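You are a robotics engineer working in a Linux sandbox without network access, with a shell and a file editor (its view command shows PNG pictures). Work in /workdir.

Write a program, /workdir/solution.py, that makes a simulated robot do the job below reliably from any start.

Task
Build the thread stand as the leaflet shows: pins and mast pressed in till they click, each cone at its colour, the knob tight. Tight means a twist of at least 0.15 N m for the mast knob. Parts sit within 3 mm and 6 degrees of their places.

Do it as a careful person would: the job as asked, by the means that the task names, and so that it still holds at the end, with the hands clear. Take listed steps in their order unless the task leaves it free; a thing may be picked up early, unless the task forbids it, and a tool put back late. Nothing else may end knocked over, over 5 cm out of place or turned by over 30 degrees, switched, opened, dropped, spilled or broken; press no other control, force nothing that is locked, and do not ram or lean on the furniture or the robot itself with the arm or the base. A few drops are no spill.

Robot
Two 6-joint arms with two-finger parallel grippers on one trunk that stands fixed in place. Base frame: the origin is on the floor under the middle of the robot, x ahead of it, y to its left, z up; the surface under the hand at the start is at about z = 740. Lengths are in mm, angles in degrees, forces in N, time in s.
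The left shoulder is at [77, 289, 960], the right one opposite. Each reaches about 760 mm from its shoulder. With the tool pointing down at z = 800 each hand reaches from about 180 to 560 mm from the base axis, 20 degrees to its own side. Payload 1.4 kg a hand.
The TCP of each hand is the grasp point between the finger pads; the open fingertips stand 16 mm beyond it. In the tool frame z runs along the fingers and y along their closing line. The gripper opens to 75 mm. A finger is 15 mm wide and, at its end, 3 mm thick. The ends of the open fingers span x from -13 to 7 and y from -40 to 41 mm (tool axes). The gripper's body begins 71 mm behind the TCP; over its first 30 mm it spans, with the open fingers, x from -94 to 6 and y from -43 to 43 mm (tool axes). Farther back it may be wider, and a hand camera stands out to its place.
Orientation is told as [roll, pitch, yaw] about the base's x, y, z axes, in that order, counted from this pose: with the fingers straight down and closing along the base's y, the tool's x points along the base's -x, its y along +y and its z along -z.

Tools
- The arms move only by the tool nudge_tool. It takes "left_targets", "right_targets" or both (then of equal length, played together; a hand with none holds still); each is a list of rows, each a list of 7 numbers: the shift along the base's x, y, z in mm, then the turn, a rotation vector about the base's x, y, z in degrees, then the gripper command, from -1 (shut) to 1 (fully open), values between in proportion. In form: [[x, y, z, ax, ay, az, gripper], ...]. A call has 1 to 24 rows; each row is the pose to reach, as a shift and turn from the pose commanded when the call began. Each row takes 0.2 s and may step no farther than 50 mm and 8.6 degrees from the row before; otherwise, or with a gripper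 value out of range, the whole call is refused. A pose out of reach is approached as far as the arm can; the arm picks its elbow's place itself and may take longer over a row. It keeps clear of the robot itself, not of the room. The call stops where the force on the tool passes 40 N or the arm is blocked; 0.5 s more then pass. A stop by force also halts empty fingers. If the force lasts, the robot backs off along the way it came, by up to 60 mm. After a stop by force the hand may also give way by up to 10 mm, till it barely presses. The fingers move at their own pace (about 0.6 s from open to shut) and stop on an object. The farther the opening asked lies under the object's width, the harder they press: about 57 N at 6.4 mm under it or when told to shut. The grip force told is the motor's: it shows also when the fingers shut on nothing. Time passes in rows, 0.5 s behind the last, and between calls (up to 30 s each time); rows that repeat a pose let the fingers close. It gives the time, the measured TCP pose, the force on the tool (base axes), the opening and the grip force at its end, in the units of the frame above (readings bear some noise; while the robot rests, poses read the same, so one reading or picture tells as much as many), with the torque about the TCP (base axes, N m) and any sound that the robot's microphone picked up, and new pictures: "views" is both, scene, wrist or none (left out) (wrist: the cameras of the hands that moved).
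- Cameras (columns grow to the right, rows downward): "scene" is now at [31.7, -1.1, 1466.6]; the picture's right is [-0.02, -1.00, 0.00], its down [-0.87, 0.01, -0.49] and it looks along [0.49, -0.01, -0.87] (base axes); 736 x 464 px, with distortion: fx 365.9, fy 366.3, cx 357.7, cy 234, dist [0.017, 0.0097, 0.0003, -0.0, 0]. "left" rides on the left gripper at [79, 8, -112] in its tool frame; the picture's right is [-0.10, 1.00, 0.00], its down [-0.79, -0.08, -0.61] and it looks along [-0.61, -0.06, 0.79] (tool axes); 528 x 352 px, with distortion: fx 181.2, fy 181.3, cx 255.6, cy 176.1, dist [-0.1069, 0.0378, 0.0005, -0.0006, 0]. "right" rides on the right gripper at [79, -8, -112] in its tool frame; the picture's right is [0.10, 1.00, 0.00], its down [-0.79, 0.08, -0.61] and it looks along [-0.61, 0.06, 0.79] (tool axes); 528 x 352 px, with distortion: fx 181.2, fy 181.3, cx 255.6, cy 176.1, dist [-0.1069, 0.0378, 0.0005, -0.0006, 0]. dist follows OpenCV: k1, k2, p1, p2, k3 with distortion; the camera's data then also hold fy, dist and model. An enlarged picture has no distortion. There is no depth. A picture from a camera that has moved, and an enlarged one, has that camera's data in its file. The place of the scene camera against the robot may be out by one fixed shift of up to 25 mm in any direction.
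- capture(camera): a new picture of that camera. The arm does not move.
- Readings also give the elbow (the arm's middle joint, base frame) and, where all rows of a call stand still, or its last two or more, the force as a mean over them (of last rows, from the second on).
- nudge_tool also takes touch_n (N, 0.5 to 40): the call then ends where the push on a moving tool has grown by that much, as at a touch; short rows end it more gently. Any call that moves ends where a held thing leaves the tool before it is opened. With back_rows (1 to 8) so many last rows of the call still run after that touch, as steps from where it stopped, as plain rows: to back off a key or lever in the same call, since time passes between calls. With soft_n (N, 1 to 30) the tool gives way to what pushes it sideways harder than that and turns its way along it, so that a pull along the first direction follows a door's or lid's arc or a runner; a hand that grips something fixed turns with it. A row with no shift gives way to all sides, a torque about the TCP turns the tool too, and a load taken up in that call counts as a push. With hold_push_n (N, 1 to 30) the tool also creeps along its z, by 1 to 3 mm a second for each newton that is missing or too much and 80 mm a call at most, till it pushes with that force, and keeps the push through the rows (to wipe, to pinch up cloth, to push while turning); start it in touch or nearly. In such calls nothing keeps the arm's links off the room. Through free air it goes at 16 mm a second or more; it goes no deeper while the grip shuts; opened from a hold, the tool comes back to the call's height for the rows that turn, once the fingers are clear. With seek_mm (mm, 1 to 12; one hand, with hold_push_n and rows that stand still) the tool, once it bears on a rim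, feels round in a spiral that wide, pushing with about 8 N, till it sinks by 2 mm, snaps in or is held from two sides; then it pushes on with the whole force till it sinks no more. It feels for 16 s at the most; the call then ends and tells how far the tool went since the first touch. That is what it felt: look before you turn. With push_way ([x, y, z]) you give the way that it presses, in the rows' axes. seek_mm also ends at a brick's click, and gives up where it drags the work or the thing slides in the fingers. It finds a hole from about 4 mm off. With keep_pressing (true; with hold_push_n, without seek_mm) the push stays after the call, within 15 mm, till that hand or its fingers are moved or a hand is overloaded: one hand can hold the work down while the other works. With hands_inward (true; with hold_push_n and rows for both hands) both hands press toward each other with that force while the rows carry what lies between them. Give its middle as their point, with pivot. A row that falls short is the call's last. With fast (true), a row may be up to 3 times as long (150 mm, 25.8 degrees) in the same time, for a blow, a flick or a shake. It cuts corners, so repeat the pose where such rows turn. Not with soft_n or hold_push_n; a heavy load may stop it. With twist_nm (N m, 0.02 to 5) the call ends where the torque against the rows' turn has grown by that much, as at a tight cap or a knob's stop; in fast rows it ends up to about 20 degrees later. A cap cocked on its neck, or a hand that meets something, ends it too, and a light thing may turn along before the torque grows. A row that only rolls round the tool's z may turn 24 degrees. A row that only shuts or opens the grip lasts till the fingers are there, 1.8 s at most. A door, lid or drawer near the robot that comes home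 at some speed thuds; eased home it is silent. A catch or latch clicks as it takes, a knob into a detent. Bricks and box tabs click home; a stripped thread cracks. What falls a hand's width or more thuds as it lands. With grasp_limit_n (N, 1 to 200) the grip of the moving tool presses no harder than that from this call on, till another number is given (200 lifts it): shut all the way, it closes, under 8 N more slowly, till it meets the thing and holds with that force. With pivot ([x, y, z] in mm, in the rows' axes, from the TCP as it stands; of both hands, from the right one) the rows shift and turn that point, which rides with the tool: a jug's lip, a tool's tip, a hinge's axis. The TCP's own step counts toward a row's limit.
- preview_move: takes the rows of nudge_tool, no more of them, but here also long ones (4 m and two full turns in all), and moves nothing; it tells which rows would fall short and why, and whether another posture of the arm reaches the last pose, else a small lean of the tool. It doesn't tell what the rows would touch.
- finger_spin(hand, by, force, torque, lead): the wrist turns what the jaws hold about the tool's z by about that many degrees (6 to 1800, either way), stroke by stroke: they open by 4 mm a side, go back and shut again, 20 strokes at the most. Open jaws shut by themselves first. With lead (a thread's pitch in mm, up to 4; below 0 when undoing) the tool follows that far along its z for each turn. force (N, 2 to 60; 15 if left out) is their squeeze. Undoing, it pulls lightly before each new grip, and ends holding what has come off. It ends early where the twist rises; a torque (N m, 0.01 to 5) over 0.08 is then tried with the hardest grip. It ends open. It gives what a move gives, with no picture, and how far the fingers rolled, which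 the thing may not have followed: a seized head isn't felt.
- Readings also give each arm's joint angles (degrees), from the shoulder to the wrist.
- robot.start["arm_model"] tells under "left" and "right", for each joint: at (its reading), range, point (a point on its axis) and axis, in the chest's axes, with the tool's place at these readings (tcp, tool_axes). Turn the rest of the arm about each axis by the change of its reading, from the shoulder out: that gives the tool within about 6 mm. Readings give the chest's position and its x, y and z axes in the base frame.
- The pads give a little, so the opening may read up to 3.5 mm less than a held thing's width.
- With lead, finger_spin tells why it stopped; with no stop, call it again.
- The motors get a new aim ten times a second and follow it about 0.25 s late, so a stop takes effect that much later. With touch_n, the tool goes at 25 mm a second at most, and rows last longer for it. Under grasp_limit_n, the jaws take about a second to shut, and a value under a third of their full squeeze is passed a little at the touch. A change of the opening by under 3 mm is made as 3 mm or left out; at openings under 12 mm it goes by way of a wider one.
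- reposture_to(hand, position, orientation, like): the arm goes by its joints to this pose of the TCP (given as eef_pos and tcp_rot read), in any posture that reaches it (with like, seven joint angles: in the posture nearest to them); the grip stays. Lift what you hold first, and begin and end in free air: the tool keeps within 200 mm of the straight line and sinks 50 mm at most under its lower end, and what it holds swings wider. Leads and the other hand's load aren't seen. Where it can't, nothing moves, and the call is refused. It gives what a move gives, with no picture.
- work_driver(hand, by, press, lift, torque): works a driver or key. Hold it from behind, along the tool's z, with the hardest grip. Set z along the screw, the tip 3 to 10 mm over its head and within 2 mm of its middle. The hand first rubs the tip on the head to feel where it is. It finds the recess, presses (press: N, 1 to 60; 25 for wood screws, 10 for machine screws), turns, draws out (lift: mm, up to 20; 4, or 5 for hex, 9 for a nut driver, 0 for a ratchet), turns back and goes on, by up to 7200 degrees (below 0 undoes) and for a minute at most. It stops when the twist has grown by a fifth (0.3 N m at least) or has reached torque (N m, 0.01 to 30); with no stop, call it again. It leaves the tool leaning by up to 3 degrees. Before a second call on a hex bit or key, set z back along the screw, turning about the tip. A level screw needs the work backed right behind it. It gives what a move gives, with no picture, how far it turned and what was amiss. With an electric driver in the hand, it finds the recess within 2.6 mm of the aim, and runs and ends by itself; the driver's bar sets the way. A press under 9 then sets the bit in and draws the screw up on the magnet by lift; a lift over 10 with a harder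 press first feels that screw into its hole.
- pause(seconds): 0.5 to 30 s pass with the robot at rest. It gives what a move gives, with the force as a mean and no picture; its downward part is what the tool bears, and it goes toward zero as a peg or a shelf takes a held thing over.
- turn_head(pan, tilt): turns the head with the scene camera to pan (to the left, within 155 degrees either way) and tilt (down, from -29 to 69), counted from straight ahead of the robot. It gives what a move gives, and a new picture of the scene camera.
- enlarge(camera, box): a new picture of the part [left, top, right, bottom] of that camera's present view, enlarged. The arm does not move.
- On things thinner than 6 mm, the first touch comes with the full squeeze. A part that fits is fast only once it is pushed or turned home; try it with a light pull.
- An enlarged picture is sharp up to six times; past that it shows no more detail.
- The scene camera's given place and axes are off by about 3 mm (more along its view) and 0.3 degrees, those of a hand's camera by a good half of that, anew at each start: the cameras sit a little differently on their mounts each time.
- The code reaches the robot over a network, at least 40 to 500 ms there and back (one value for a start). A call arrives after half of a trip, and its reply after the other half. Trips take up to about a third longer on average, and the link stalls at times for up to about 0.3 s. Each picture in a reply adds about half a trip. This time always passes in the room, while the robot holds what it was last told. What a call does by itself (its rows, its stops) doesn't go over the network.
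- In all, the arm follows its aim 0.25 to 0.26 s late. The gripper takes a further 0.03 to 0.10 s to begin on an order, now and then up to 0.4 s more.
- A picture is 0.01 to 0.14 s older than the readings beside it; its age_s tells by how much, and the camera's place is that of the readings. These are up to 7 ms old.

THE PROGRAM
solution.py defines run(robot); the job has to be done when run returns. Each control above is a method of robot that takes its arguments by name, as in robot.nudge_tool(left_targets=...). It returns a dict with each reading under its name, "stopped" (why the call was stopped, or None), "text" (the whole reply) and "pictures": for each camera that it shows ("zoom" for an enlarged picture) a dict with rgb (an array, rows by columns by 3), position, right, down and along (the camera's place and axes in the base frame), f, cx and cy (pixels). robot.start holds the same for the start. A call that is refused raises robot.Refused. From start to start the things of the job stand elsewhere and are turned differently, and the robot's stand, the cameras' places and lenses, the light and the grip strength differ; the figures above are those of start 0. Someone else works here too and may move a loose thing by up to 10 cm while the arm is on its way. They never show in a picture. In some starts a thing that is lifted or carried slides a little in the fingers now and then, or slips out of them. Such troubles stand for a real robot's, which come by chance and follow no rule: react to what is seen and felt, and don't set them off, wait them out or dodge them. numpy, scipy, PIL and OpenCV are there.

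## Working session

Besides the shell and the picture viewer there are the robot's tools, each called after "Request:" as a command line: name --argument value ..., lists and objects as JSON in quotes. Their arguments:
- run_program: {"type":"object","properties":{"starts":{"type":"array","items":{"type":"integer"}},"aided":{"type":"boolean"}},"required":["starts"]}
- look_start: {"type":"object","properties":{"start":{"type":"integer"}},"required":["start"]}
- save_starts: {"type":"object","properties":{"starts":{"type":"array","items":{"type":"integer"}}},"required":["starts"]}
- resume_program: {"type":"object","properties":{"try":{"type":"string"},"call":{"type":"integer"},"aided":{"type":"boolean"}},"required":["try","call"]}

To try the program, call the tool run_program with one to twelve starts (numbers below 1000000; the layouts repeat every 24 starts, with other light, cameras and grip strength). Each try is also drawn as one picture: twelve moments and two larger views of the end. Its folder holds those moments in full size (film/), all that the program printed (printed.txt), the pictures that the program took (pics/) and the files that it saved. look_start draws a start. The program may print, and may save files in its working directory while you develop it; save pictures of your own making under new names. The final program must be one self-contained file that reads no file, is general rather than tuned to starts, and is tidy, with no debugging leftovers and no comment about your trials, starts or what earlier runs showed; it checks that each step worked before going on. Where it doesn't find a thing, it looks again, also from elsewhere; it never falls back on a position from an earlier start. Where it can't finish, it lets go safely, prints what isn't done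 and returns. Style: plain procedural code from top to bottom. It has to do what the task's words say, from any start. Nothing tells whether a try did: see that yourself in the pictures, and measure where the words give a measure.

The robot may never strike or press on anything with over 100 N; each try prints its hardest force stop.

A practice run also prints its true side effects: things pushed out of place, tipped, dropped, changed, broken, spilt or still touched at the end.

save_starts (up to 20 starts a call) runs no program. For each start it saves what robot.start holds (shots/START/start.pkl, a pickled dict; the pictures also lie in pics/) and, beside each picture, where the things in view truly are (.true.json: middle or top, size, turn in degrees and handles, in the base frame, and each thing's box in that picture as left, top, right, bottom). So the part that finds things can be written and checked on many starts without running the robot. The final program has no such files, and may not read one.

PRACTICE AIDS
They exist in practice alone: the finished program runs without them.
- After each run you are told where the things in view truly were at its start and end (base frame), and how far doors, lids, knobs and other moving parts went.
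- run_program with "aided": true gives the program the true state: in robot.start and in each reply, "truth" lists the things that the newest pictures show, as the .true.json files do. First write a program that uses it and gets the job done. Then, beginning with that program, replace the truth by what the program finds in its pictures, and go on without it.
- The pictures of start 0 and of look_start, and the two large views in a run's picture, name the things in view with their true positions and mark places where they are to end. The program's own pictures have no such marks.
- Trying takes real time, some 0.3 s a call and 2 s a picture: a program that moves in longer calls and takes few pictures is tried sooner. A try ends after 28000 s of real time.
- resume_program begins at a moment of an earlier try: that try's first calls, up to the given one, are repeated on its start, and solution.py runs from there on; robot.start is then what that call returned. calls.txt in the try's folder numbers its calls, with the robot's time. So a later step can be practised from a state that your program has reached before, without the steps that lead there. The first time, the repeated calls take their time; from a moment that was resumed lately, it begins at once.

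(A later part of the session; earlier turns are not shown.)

```bash
cd /workdir/runs; ls 034_start169/pics | grep png | tail -70 | tr '\n' ' '; echo; cat 034_start169/printed.txt; tail -150 034_start169/calls.txt | cut -c1-120 
```

```text
739_zoom.png 749_zoom.png 750_zoom.png 751_zoom.png 752_zoom.png 753_zoom.png 754_zoom.png 755_zoom.png 756_zoom.png 757_zoom.png 760_zoom.png 761_zoom.png 770_zoom.png 771_zoom.png 772_zoom.png 774_zoom.png 781_zoom.png 782_zoom.png 784_zoom.png 785_zoom.png 788_zoom.png 789_zoom.png 790_zoom.png 792_zoom.png 797_zoom.png 798_zoom.png 800_zoom.png 801_zoom.png 806_zoom.png 807_zoom.png 808_zoom.png 809_zoom.png 811_zoom.png 812_zoom.png 819_zoom.png 820_zoom.png 821_zoom.png 823_zoom.png 827_zoom.png 828_zoom.png 832_zoom.png 833_zoom.png 834_zoom.png 836_zoom.png 840_zoom.png 843_zoom.png 853_zoom.png 861_zoom.png 870_zoom.png 871_zoom.png 872_zoom.png 875_zoom.png 876_zoom.png 877_zoom.png 881_zoom.png 884_zoom.png 885_zoom.png 899_zoom.png 900_zoom.png 902_zoom.png 903_zoom.png 904_zoom.png 906_zoom.png 910_zoom.png 911_zoom.png 912_zoom.png 916_zoom.png 917_zoom.png 918_zoom.png 920_zoom.png 
Trying again: the holder lies badly in the fingers.
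Trying again: the left hand was stopped on its way: stopped in row 10 (left hand): the held thing left the tool; the commanded pose is now the measured one.
Trying again: the knob is not between the fingers.
Stopped: a knob is out of reach. Not done: knob, last check.
714 1083.1 s nudge_tool
715 1084.3 s nudge_tool
716 1088.0 s nudge_tool
717 1088.0 s enlarge
718 1088.2 s enlarge
719 1088.3 s enlarge
720 1090.2 s nudge_tool
721 1090.3 s enlarge
722 1091.7 s nudge_tool
723 1092.9 s nudge_tool
724 1094.1 s nudge_tool
725 1095.3 s nudge_tool
726 1096.7 s nudge_tool
727 1098.2 s nudge_tool
728 1098.2 s enlarge
729 1098.5 s enlarge
730 1100.0 s nudge_tool
731 1100.1 s enlarge
732 1100.4 s enlarge
733 1102.4 s nudge_tool
734 1103.6 s nudge_tool
735 1103.7 s enlarge
736 1103.9 s enlarge
737 1104.0 s enlarge
738 1105.8 s nudge_tool
739 1105.9 s enlarge
740 1107.3 s nudge_tool
741 1108.7 s nudge_tool
742 1109.9 s nudge_tool
743 1110.0 s enlarge
744 1110.3 s enlarge
745 1111.9 s nudge_tool
746 1112.0 s enlarge
747 1112.3 s enlarge
748 1113.7 s nudge_tool
749 1115.0 s nudge_tool
750 1120.4 s nudge_tool
751 1121.3 s nudge_tool
752 1121.4 s enlarge
753 1121.6 s enlarge
754 1121.8 s enlarge
755 1122.0 s enlarge
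756 1126.8 s nudge_tool
757 1126.9 s enlarge
758 1127.1 s enlarge
759 1128.4 s nudge_tool
760 1130.3 s nudge_tool
761 1132.5 s nudge_tool
762 1133.8 s nudge_tool
763 1135.6 s nudge_tool
764 1139.7 s nudge_tool
765 1139.8 s enlarge
766 1140.0 s enlarge
767 1140.1 s enlarge
768 1142.0 s nudge_tool
769 1142.1 s enlarge
770 1143.5 s nudge_tool
771 1144.7 s nudge_tool
772 1146.2 s nudge_tool
773 1146.2 s enlarge
774 1146.5 s enlarge
775 1148.0 s nudge_tool
776 1149.2 s nudge_tool
777 1154.6 s nudge_tool
778 1154.7 s enlarge
779 1154.9 s enlarge
780 1155.1 s enlarge
781 1160.5 s nudge_tool
782 1160.6 s enlarge
783 1166.1 s nudge_tool
784 1168.1 s nudge_tool
785 1168.2 s enlarge
786 1169.2 s nudge_tool
787 1170.5 s nudge_tool
788 1170.6 s enlarge
789 1171.8 s nudge_tool
790 1173.5 s nudge_tool
791 1174.7 s nudge_tool
792 1176.6 s nudge_tool
793 1182.0 s nudge_tool
794 1182.8 s nudge_tool
795 1184.1 s nudge_tool
796 1189.5 s nudge_tool
797 1190.8 s nudge_tool
798 1190.9 s enlarge
799 1192.2 s nudge_tool
800 1193.5 s nudge_tool
801 1194.8 s nudge_tool
802 1196.0 s nudge_tool
803 1198.6 s nudge_tool
804 1200.0 s nudge_tool
805 1201.5 s nudge_tool
806 1201.6 s enlarge
807 1203.0 s nudge_tool
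808 1204.3 s nudge_tool
809 1205.7 s nudge_tool
810 1208.4 s nudge_tool
811 1209.6 s nudge_tool
812 1211.0 s nudge_tool
813 1216.4 s nudge_tool
814 1217.6 s nudge_tool
815 1217.7 s enlarge
816 1218.0 s enlarge
817 1218.8 s enlarge
818 1224.6 s nudge_tool
819 1225.6 s nudge_tool
820 1225.7 s enlarge
821 1225.8 s enlarge
822 1229.3 s enlarge
823 1238.1 s nudge_tool
824 1239.3 s nudge_tool
825 1239.4 s enlarge
826 1245.2 s nudge_tool
827 1248.2 s nudge_tool
828 1248.3 s enlarge
829 1248.6 s enlarge
830 1251.0 s nudge_tool
831 1252.3 s nudge_tool
832 1253.9 s nudge_tool
833 1255.3 s nudge_tool
834 1256.7 s nudge_tool
835 1257.9 s nudge_tool
836 1259.7 s nudge_tool
837 1261.4 s nudge_tool
838 1262.6 s nudge_tool
839 1263.8 s nudge_tool
840 1265.6 s nudge_tool
841 1271.0 s nudge_tool
842 1273.6 s nudge_tool
843 1273.7 s enlarge
844 1273.9 s enlarge
845 1280.4 s nudge_tool
846 1280.5 s enlarge
847 1280.7 s enlarge
848 1283.7 s enlarge
849 1291.7 s nudge_tool
850 1291.8 s enlarge
851 1297.6 s nudge_tool
852 1298.6 s nudge_tool
853 1298.7 s enlarge
854 1298.9 s enlarge
855 1301.7 s enlarge
856 1310.4 s nudge_tool
857 1311.4 s nudge_tool
858 1316.7 s nudge_tool
859 1316.8 s enlarge
860 1317.0 s enlarge
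861 1320.2 s enlarge
862 1328.1 s nudge_tool
863 1328.2 s enlarge
```

```bash
cd /workdir/dev; P=../runs/034_start150/pics; python3 mont.py /tmp/a.png 4 0.55 $P/{729,732,736,737,739,740,744,745,746,749,750,752,753,755,756,758}_zoom.png; P=../runs/034_start169/pics; python3 mont.py /tmp/b.png 4 0.55 $P/{861,870,871,872,875,876,877,881,884,885,899,900,902,903,904,906,910,911,912,920}_zoom.png; cat mont.py off.py
```

```text
import sys,cv2,numpy as np
def mont(files,cols,out,scale=1.0,labels=None):
    ims=[]
    for i,f in enumerate(files):
        im=cv2.imread(f) if isinstance(f,str) else f.copy()
        if scale!=1: im=cv2.resize(im,None,fx=scale,fy=scale,interpolation=cv2.INTER_AREA if scale<1 else cv2.INTER_CUBIC)
        if labels: cv2.putText(im,str(labels[i]),(5,18),0,0.6,(0,255,255),2)
        ims.append(im)
    h=max(i.shape[0] for i in ims);w=max(i.shape[1] for i in ims)
    rows=(len(ims)+cols-1)//cols
    M=np.zeros((rows*h,cols*w,3),np.uint8)
    for i,im in enumerate(ims):
        M[i//cols*h:i//cols*h+im.shape[0],i%cols*w:i%cols*w+im.shape[1]]=im
    cv2.imwrite(out,M)
if __name__=='__main__':
    mont(sys.argv[4:],int(sys.argv[2]),sys.argv[1],float(sys.argv[3]),[f.split('/')[-1][:-4] for f in sys.argv[4:]])
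"""offline harness: from off import *"""
import sys,glob,pickle,os
sys.path.insert(0,'/workdir/dev')
from mont import mont
for f in ['/workdir/dev/src/10_head.py','/workdir/dev/src/05_dev.py']+sorted(glob.glob('/workdir/dev/src/[2-9]*.py')):
    exec(compile(open(f).read(),f,'exec'))
def log(*a): print(*a)
class Fake:
    def __init__(s,start): s.start=start
def load_start(n):
    st=pickle.load(open(f'/workdir/shots/{n%24}/start.pkl','rb'))
    S.clear(); S.update(robot=Fake(st),reading=st,fixed=[],parts=[],head_error=np.zeros(6)); start_arms(); return st
def survey(n):
    load_start(n); d=pickle.load(open(f'/workdir/runs/006_start{n}/survey.pkl','rb'))
    b=[t for t in d['truth'] if t['name']=='thread guide bar'][0]['centre']; S['true_base']=(np.array([b[0]+170,b[1]-10,769.]),EYE3)
    S['head']=d['scene']; vs=[view_of(p,'scene') for p in d['tiles']+d['close']]
    whole=view_of(d['scene'],'scene')
    S['base']=spot_base(whole); fit_base([whole],(10,10,3,15,.1,.1),(7,5,4,3,2,2))
    for v in vs: v['pose']=displaced(camera_pose(v),S['head_error'])
    S['labels']=('yellow','green','red','blue')
    sh=fit_base(vs[:8],(5,5,1,8,.25,.25),(8,6,4,3,2,1.5),S['labels'])
    for v in vs+[whole]: v['pose']=displaced(camera_pose(v),S['head_error'])
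    S['marks']=placed(base_edges(S['labels']),S['base'])
    S['fixed']=[dict(kind='mat',pose=on_base(-70,0,TABLE-DECK)),dict(kind='cleats',pose=on_base(-9.5,0,MAT-DECK)),dict(kind='base',pose=on_base(-9.5,0,MAT-DECK))]
    return d,vs,whole
def from_truth(p): return compose(compose(S['base'],inverse(S['true_base'])),(np.array(p,float),EYE3))
def draw(view,*sets,box=None,k=1):
    im=np.ascontiguousarray(view['rgb'][:,:,::-1]); o=np.zeros(2)
    if box is not None:
        px=project(view,box); o=np.maximum(px.min(0)-12,0).astype(int); e=(px.max(0)+12).astype(int); im=im[o[1]:e[1],o[0]:e[0]]
        k=min(520/im.shape[0],600/im.shape[1])
    im=cv2.resize(im,None,fx=k,fy=k,interpolation=cv2.INTER_CUBIC)
    for i,e in enumerate(sets):
        for p in project(view,e[:,:3]): cv2.circle(im,tuple(np.round(np.clip((p-o+.5)*k-.5,-999,9999)).astype(int)),1,[(255,0,255),(0,255,0),(0,0,255)][i%3],-1)
    return im
def revive(v):
    v=dict(v); v['image']=cv2.GaussianBlur(v['rgb'].astype(np.float32)/255,(0,0),.6); return v
def over(n):
    load_start(n); d=pickle.load(open(f'/workdir/runs/011_start{n}/over.pkl','rb')); S.update(d['S']); S['grey']={}
    d['whole']=revive(d['whole']); d['over']=revive(d['over']); d['close']=[(t,revive(v)) for t,v in d['close']]; balance(d['over']); return d
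def with_news(f,first=None):
    """restore an old survey pickle and give it the news map from the run's first survey"""
    first=first or sorted(glob.glob(os.path.dirname(f)+'/*_survey.pkl'))[0]
    restore(f); hd=[t['handled'] for t in S['parts']]
    b,_=restore(first); vac=cv2.erode(uncovered(b,[t for t,h in zip(S['parts'],hd) if h]),np.ones((5,5))); back=cv2.GaussianBlur(b['image'],(0,0),1)
    fs=[x for x in sorted(glob.glob(os.path.dirname(f)+'/*_survey.pkl')) if os.path.basename(x)[:4]>=os.path.basename(f)[:4]]
    o,_=restore(f if f.endswith('survey.pkl') or not fs else fs[0]); v,t=restore(f)
    now=cv2.GaussianBlur(o['image'],(0,0),1); ch=np.linalg.norm(now-back,axis=2)>.015+.05*np.linalg.norm(now+back,axis=2)
    o['news']=np.where(ch,.15,-.35*vac).astype(np.float32); S.update(overview=v if f.endswith('survey.pkl') else o,vacant=vac,backdrop=back); S['overview']['news']=o['news']
    return v,t
```

View /tmp/a.png

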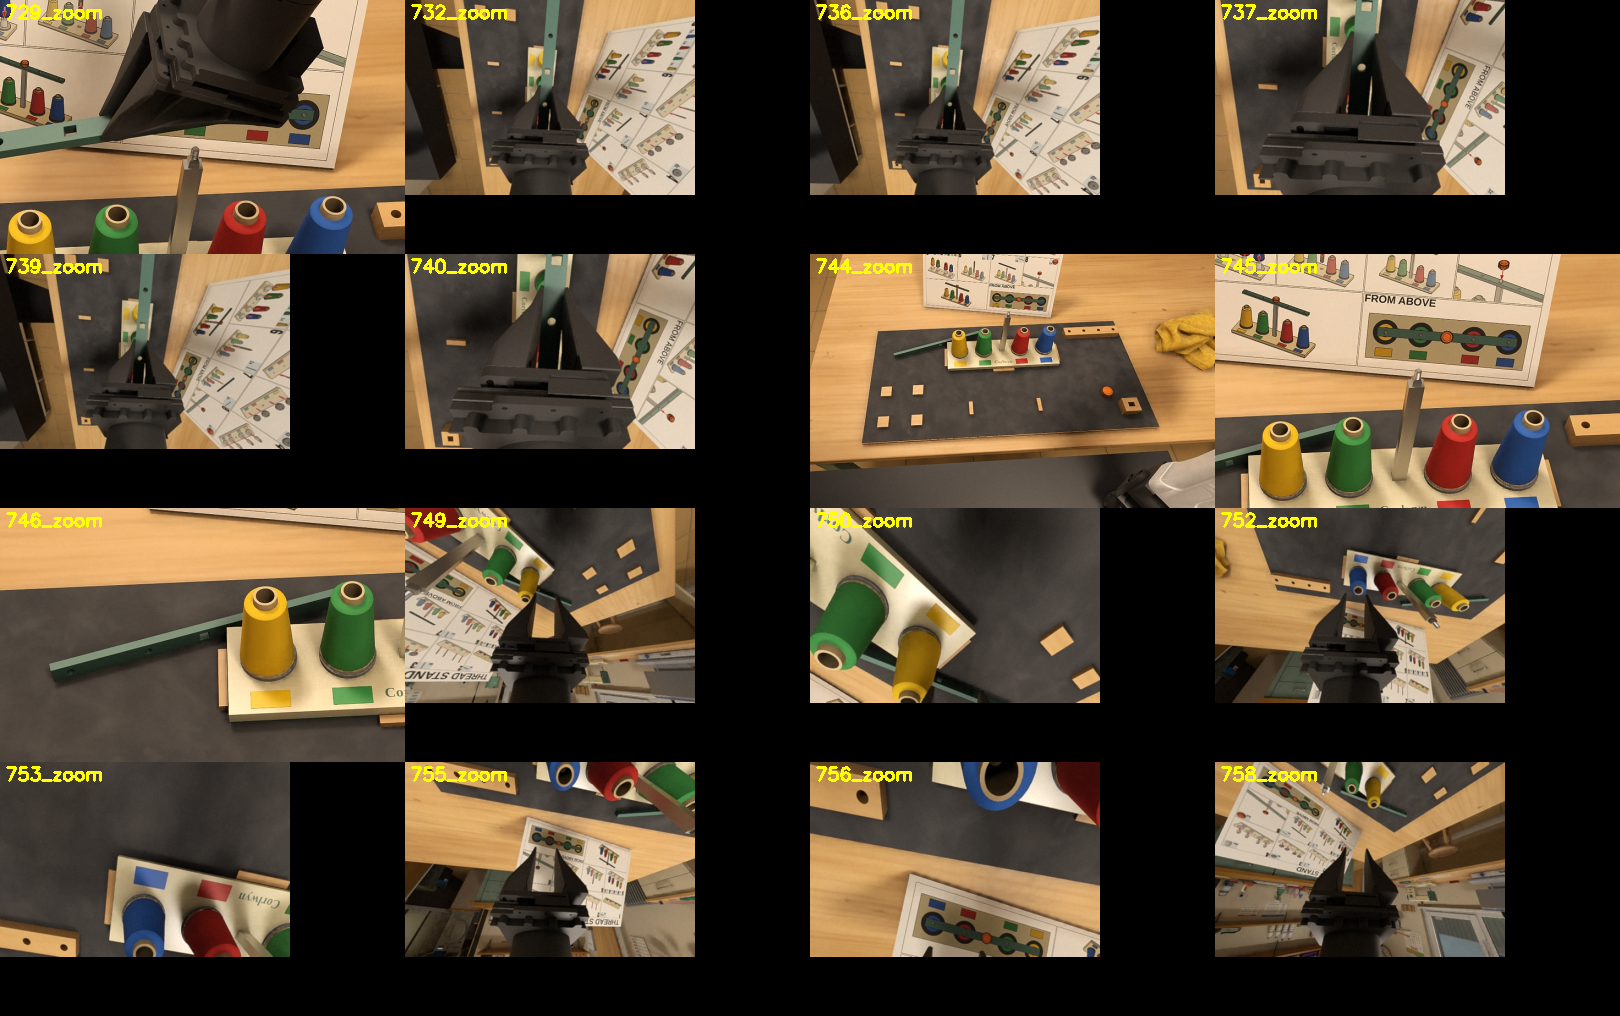

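View /tmp/b.png

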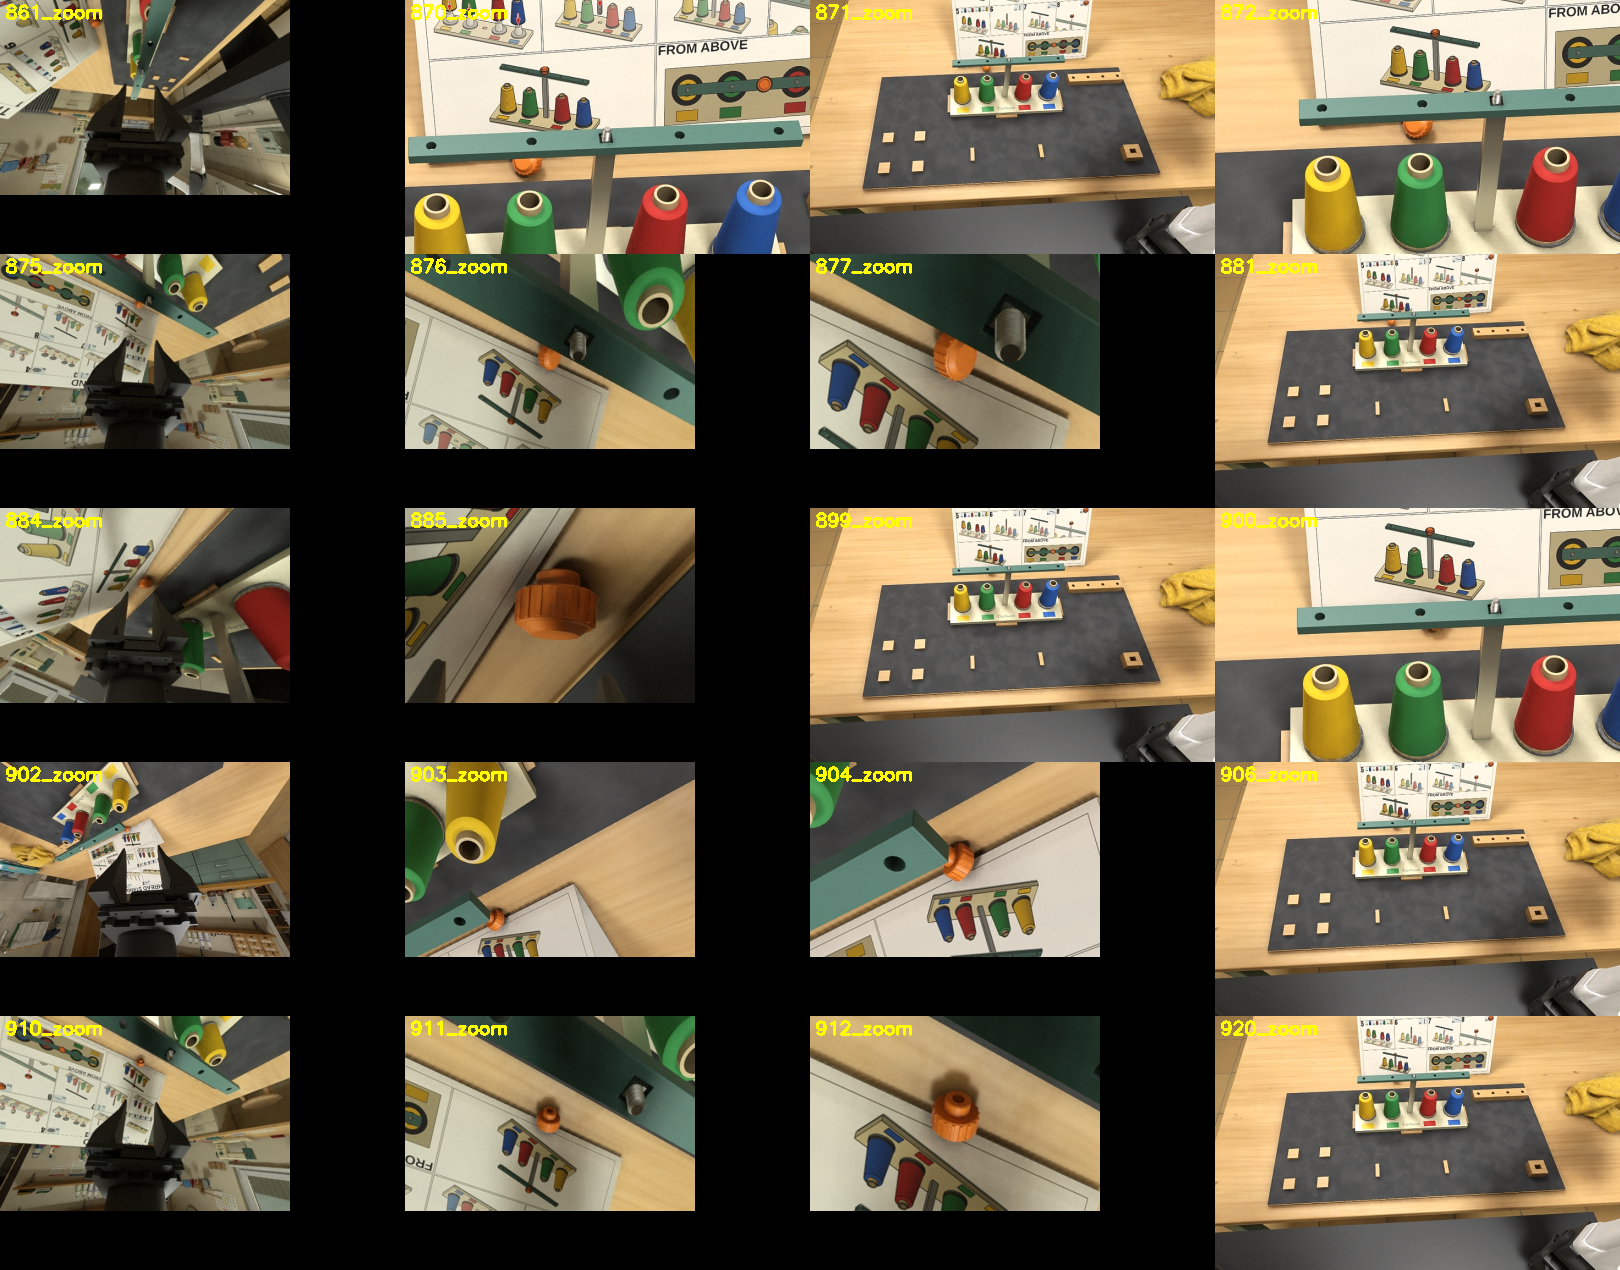

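```bash
cd /workdir/runs; for d in 02[6-9]_start* 03[0-3]_start*; do [ -f $d/log.txt ] || continue; echo "== $d: $(grep -c TROUBLE $d/log.txt) $(tail -1 $d/printed.txt | cut -c1-90)"; grep -E "TROUBLE" $d/log.txt | cut -c1-150 | sed 's/the commanded pose.*//' | head -6; done 2>/dev/null | head -190
```

```text
== 026_start36: 1 The thread stand is built.
[302 430s] say TROUBLE the holder is not where it was
== 026_start49: 4 The thread stand is built.
[379 636s] say TROUBLE the holder lies badly in the fingers
[441 742s] say TROUBLE the holder is not where it was
[538 925s] say TROUBLE the right hand was stopped on its way: stopped in row 11 (right hand): the held thing left the tool; 
[824 1469s] say TROUBLE the right hand was stopped on its way: stopped in row 5 (right hand): the held thing left the tool; 
== 026_start50: 2 The thread stand is built.
[323 535s] say TROUBLE the disc lies badly in the fingers
[379 621s] say TROUBLE the disc lies badly in the fingers
== 026_start53: 0 The thread stand is built.
== 026_start54: 0 The thread stand is built.
== 026_start57: 2 Stopped: a mast is out of reach. Not done: mast, guide bar, knob, last check.
[256 389s] say TROUBLE the right hand was stopped on its way: stopped in row 5 (right hand): the held thing left the tool; 
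[613 958s] say TROUBLE the right hand was stopped on its way: stopped in row 11 (right hand): the held thing left the tool; 
== 026_start59: 1 Stopped: the yellow cone is no longer in its place. Not done: last check.
[771 1116s] say TROUBLE the knob does not go into its place
== 026_start66: 1 The thread stand is built.
[480 773s] say TROUBLE the cone did not come up with the fingers
== 026_start70: 0 The thread stand is built.
== 027_start57: 0 a mast is out of reach
== 028_start1: 4 mast ok
[50 83s] say TROUBLE test drop
[67 120s] say TROUBLE test drop
[282 525s] say TROUBLE test drop
[294 602s] say TROUBLE the hand met something on its way down to the mast
== 028_start10: 4 mast a mast is out of reach
[53 93s] say TROUBLE test drop
[74 140s] say TROUBLE test drop
[169 315s] say TROUBLE the pin is not where it was
[259 554s] say TROUBLE test drop
== 028_start13: 3 mast a mast is not to be found
[53 98s] say TROUBLE test drop
[71 139s] say TROUBLE test drop
[241 472s] say TROUBLE test drop
== 028_start14: 3 mast ok
[53 83s] say TROUBLE test drop
[73 125s] say TROUBLE test drop
[251 447s] say TROUBLE test drop
== 028_start15: 3 mast ok
[51 83s] say TROUBLE test drop
[73 127s] say TROUBLE test drop
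[291 487s] say TROUBLE test drop
== 028_start4: 5 mast a mast is out of reach
[50 72s] say TROUBLE test drop
[67 107s] say TROUBLE test drop
[142 204s] say TROUBLE the hand met something on its way down to the pin
[193 294s] say TROUBLE the hand met something on its way down to the pin
[328 507s] say TROUBLE test drop
== 028_start5: 4 mast ok
[50 74s] say TROUBLE test drop
[65 100s] say TROUBLE test drop
[199 319s] say TROUBLE test drop
[252 404s] say TROUBLE the mast does not go into its place
== 028_start7: 4 mast a mast is out of reach
[54 80s] say TROUBLE test drop
[72 122s] say TROUBLE test drop
[333 403s] say TROUBLE the pin does not go into its place
[553 736s] say TROUBLE test drop
== 028_start8: 4 mast ok
[52 76s] say TROUBLE test drop
[70 112s] say TROUBLE test drop
[223 377s] say TROUBLE test drop
[265 485s] say TROUBLE the right hand was stopped on its way: stopped in row 6 (right hand): the held thing left the tool; 
== 029_start17: 27 failed: ['cone', 'knob']
[268 462s] TROUBLE TEST DROP disc [-44.4 259.2 118.9]
[268 462s] say TROUBLE test drop
[432 760s] TROUBLE TEST DROP holder [  -3.1 -119.   116. ]
[432 760s] say TROUBLE test drop
[507 907s] TROUBLE TEST DROP cone [ 87.4  21.8 118.8]
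[507 907s] say TROUBLE test drop
== 029_start19: 17 failed: ['disc', 'bar']
[184 266s] TROUBLE TEST DROP disc [-49.4  60.7 103. ]
[184 266s] say TROUBLE test drop
[264 401s] TROUBLE TEST DROP disc [ -5.3 170.9 116.6]
[264 401s] say TROUBLE test drop
[324 493s] say TROUBLE the disc is not where it was
[385 580s] say TROUBLE the disc is not where it was
== 029_start20: 35 failed: ['holder', 'cone']
[251 334s] say TROUBLE the disc lies badly in the fingers
[338 454s] TROUBLE TEST DROP holder [  0.5 121.8  92.9]
[338 454s] say TROUBLE test drop
[355 491s] say TROUBLE the holder is not where it was
[406 575s] TROUBLE TEST DROP holder [  2.2  56.9 177.1]
[406 575s] say TROUBLE test drop
== 029_start21: 16 failed: ['cone', 'knob']
[188 291s] TROUBLE TEST DROP disc [-78.3 115.2 105.2]
[188 291s] say TROUBLE test drop
[264 427s] TROUBLE TEST DROP disc [-69.  187.9 104.9]
[264 427s] say TROUBLE test drop
[369 591s] say TROUBLE the holder is not where it was
[383 620s] TROUBLE TEST DROP holder [-52.8  25.5 139.7]
== 029_start24: 17 failed: []
[222 358s] TROUBLE TEST DROP disc [-29.7 236.5 125.2]
[222 358s] say TROUBLE test drop
[467 763s] TROUBLE TEST DROP cone [119.5  66.1 116.2]
[467 763s] say TROUBLE test drop
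[485 799s] TROUBLE TEST DROP cone [-26.9 210.6  84.1]
[485 799s] say TROUBLE test drop
== 029_start26: 8 failed: ['bar']
[265 445s] TROUBLE TEST DROP disc [-63.9 234.4 124.5]
[265 445s] say TROUBLE test drop
[388 651s] TROUBLE TEST DROP holder [-18.2 -68.5 101.9]
[388 651s] say TROUBLE test drop
[543 934s] TROUBLE TEST DROP cone [  -1.6 -119.5   92.7]
[543 934s] say TROUBLE test drop
== 029_start27: 11 failed: []
[431 646s] say TROUBLE the hand met something on its way down to the cone
[474 729s] TROUBLE TEST DROP cone [116.9 205.5 112.1]
[474 729s] say TROUBLE test drop
[489 760s] TROUBLE TEST DROP cone [ 19.2 181.7 121.1]
[489 760s] say TROUBLE test drop
[592 957s] say TROUBLE the right hand was stopped on its way: stopped in row 1 (right hand): the held thing left the tool; 
== 029_start30: 12 failed: ['bar']
[209 272s] TROUBLE TEST DROP disc [-24.8  92.2 106.2]
[209 272s] say TROUBLE test drop
[382 535s] TROUBLE TEST DROP holder [-58.9 -10.6 101.5]
[382 535s] say TROUBLE test drop
[453 645s] TROUBLE TEST DROP holder [-179.5   19.3  114.6]
[453 645s] say TROUBLE test drop
== 029_start31: 16 failed: ['cone']
[397 663s] say TROUBLE the right hand was stopped on its way: stopped in row 10 (right hand): the held thing left the tool; 
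[442 745s] say TROUBLE the hand met something on its way down to the holder
[489 842s] say TROUBLE the right hand was stopped on its way: stopped in row 4 (right hand): the held thing left the tool; 
[540 932s] TROUBLE TEST DROP cone [  0.1 -50.6  93.6]
[540 932s] say TROUBLE test drop
[589 1026s] TROUBLE TEST DROP cone [  0.3 324.5 116.7]
== 030_start102: 0 The thread stand is built.
== 030_start105: 1 The thread stand is built.
[582 836s] say TROUBLE the right hand was stopped on its way: stopped in row 17 (right hand): the held thing left the tool; 
== 030_start107: 1 The thread stand is built.
[364 525s] say TROUBLE the holder is not between the fingers
== 030_start108: 1 The thread stand is built.
[396 671s] say TROUBLE the holder is not where it was
== 030_start112: 1 The thread stand is built.
[535 866s] say TROUBLE the cone is not where it was
== 030_start114: 0 The thread stand is built.
== 030_start119: 4 The thread stand is built.
[386 546s] say TROUBLE the right hand was stopped on its way: stopped in row 24 (right hand): the held thing left the tool; 
[713 1007s] say TROUBLE the hand met something on its way down to the knob
[730 1037s] say TROUBLE the hand met something on its way down to the knob
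[853 1152s] say TROUBLE the knob does not go into its place
== 030_start96: 1 The thread stand is built.
[289 405s] say TROUBLE the holder is not where it was
== 030_start98: 0 Stopped: a cone is out of reach. Not done: guide bar, knob, last check.
== 030_start99: 1 The thread stand is built.
[601 850s] say TROUBLE the right hand was stopped on its way: stopped in row 9 (right hand): the held thing left the tool; 
== 033_start124: 1 The thread stand is built.
[345 503s] say TROUBLE the holder is not between the fingers
== 033_start125: 3 The thread stand is built.
[226 348s] say TROUBLE the left hand was stopped on its way: stopped in row 19 (left hand): the held thing left the tool; 
[396 608s] say TROUBLE the holder is not where it was
[663 1018s] say TROUBLE the left hand was stopped on its way: stopped in row 1 (left hand): the held thing left the tool; 
== 033_start127: 0 The thread stand is built.
== 033_start128: 0 The thread stand is built.
== 033_start130: 3 The thread stand is built.
[450 696s] say TROUBLE the left hand was stopped on its way: stopped in row 6 (left hand): the held thing left the tool; 
[692 1018s] say TROUBLE the mast does not go into its place
[727 1113s] say TROUBLE the mast is not between the fingers
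== 033_start133: 3 Stopped: the left hand does not get to its place. Not done: knob, last check.
[595 894s] say TROUBLE the right hand does not get to its place
[706 1036s] say TROUBLE the mast lies badly in the fingers
[934 1327s] say TROUBLE the knob does not go into its place
== 033_start134: 2 Stopped: the guide bar is not in its place. Not done: knob, last check.
[380 679s] say TROUBLE the holder is not where it was
[944 1617s] say TROUBLE the knob does not go into its place
== 033_start135: 0 Stopped: a holder is out of reach. Not done: holders, cones, mast, guide bar, knob, last c
== 033_start137: 1 The thread stand is built.
[350 603s] say TROUBLE the right hand was stopped on its way: stopped in row 6 (right hand): the held thing left the tool; 
== 033_start139: 1 The thread stand is built.
[358 618s] say TROUBLE the holder is not where it was
== 033_start140: 1 The thread stand is built.
[866 1239s] say TROUBLE the knob does not go into its place
== 033_start146: 1 The thread stand is built.
[784 1086s] say TROUBLE the knob does not go into its place
```

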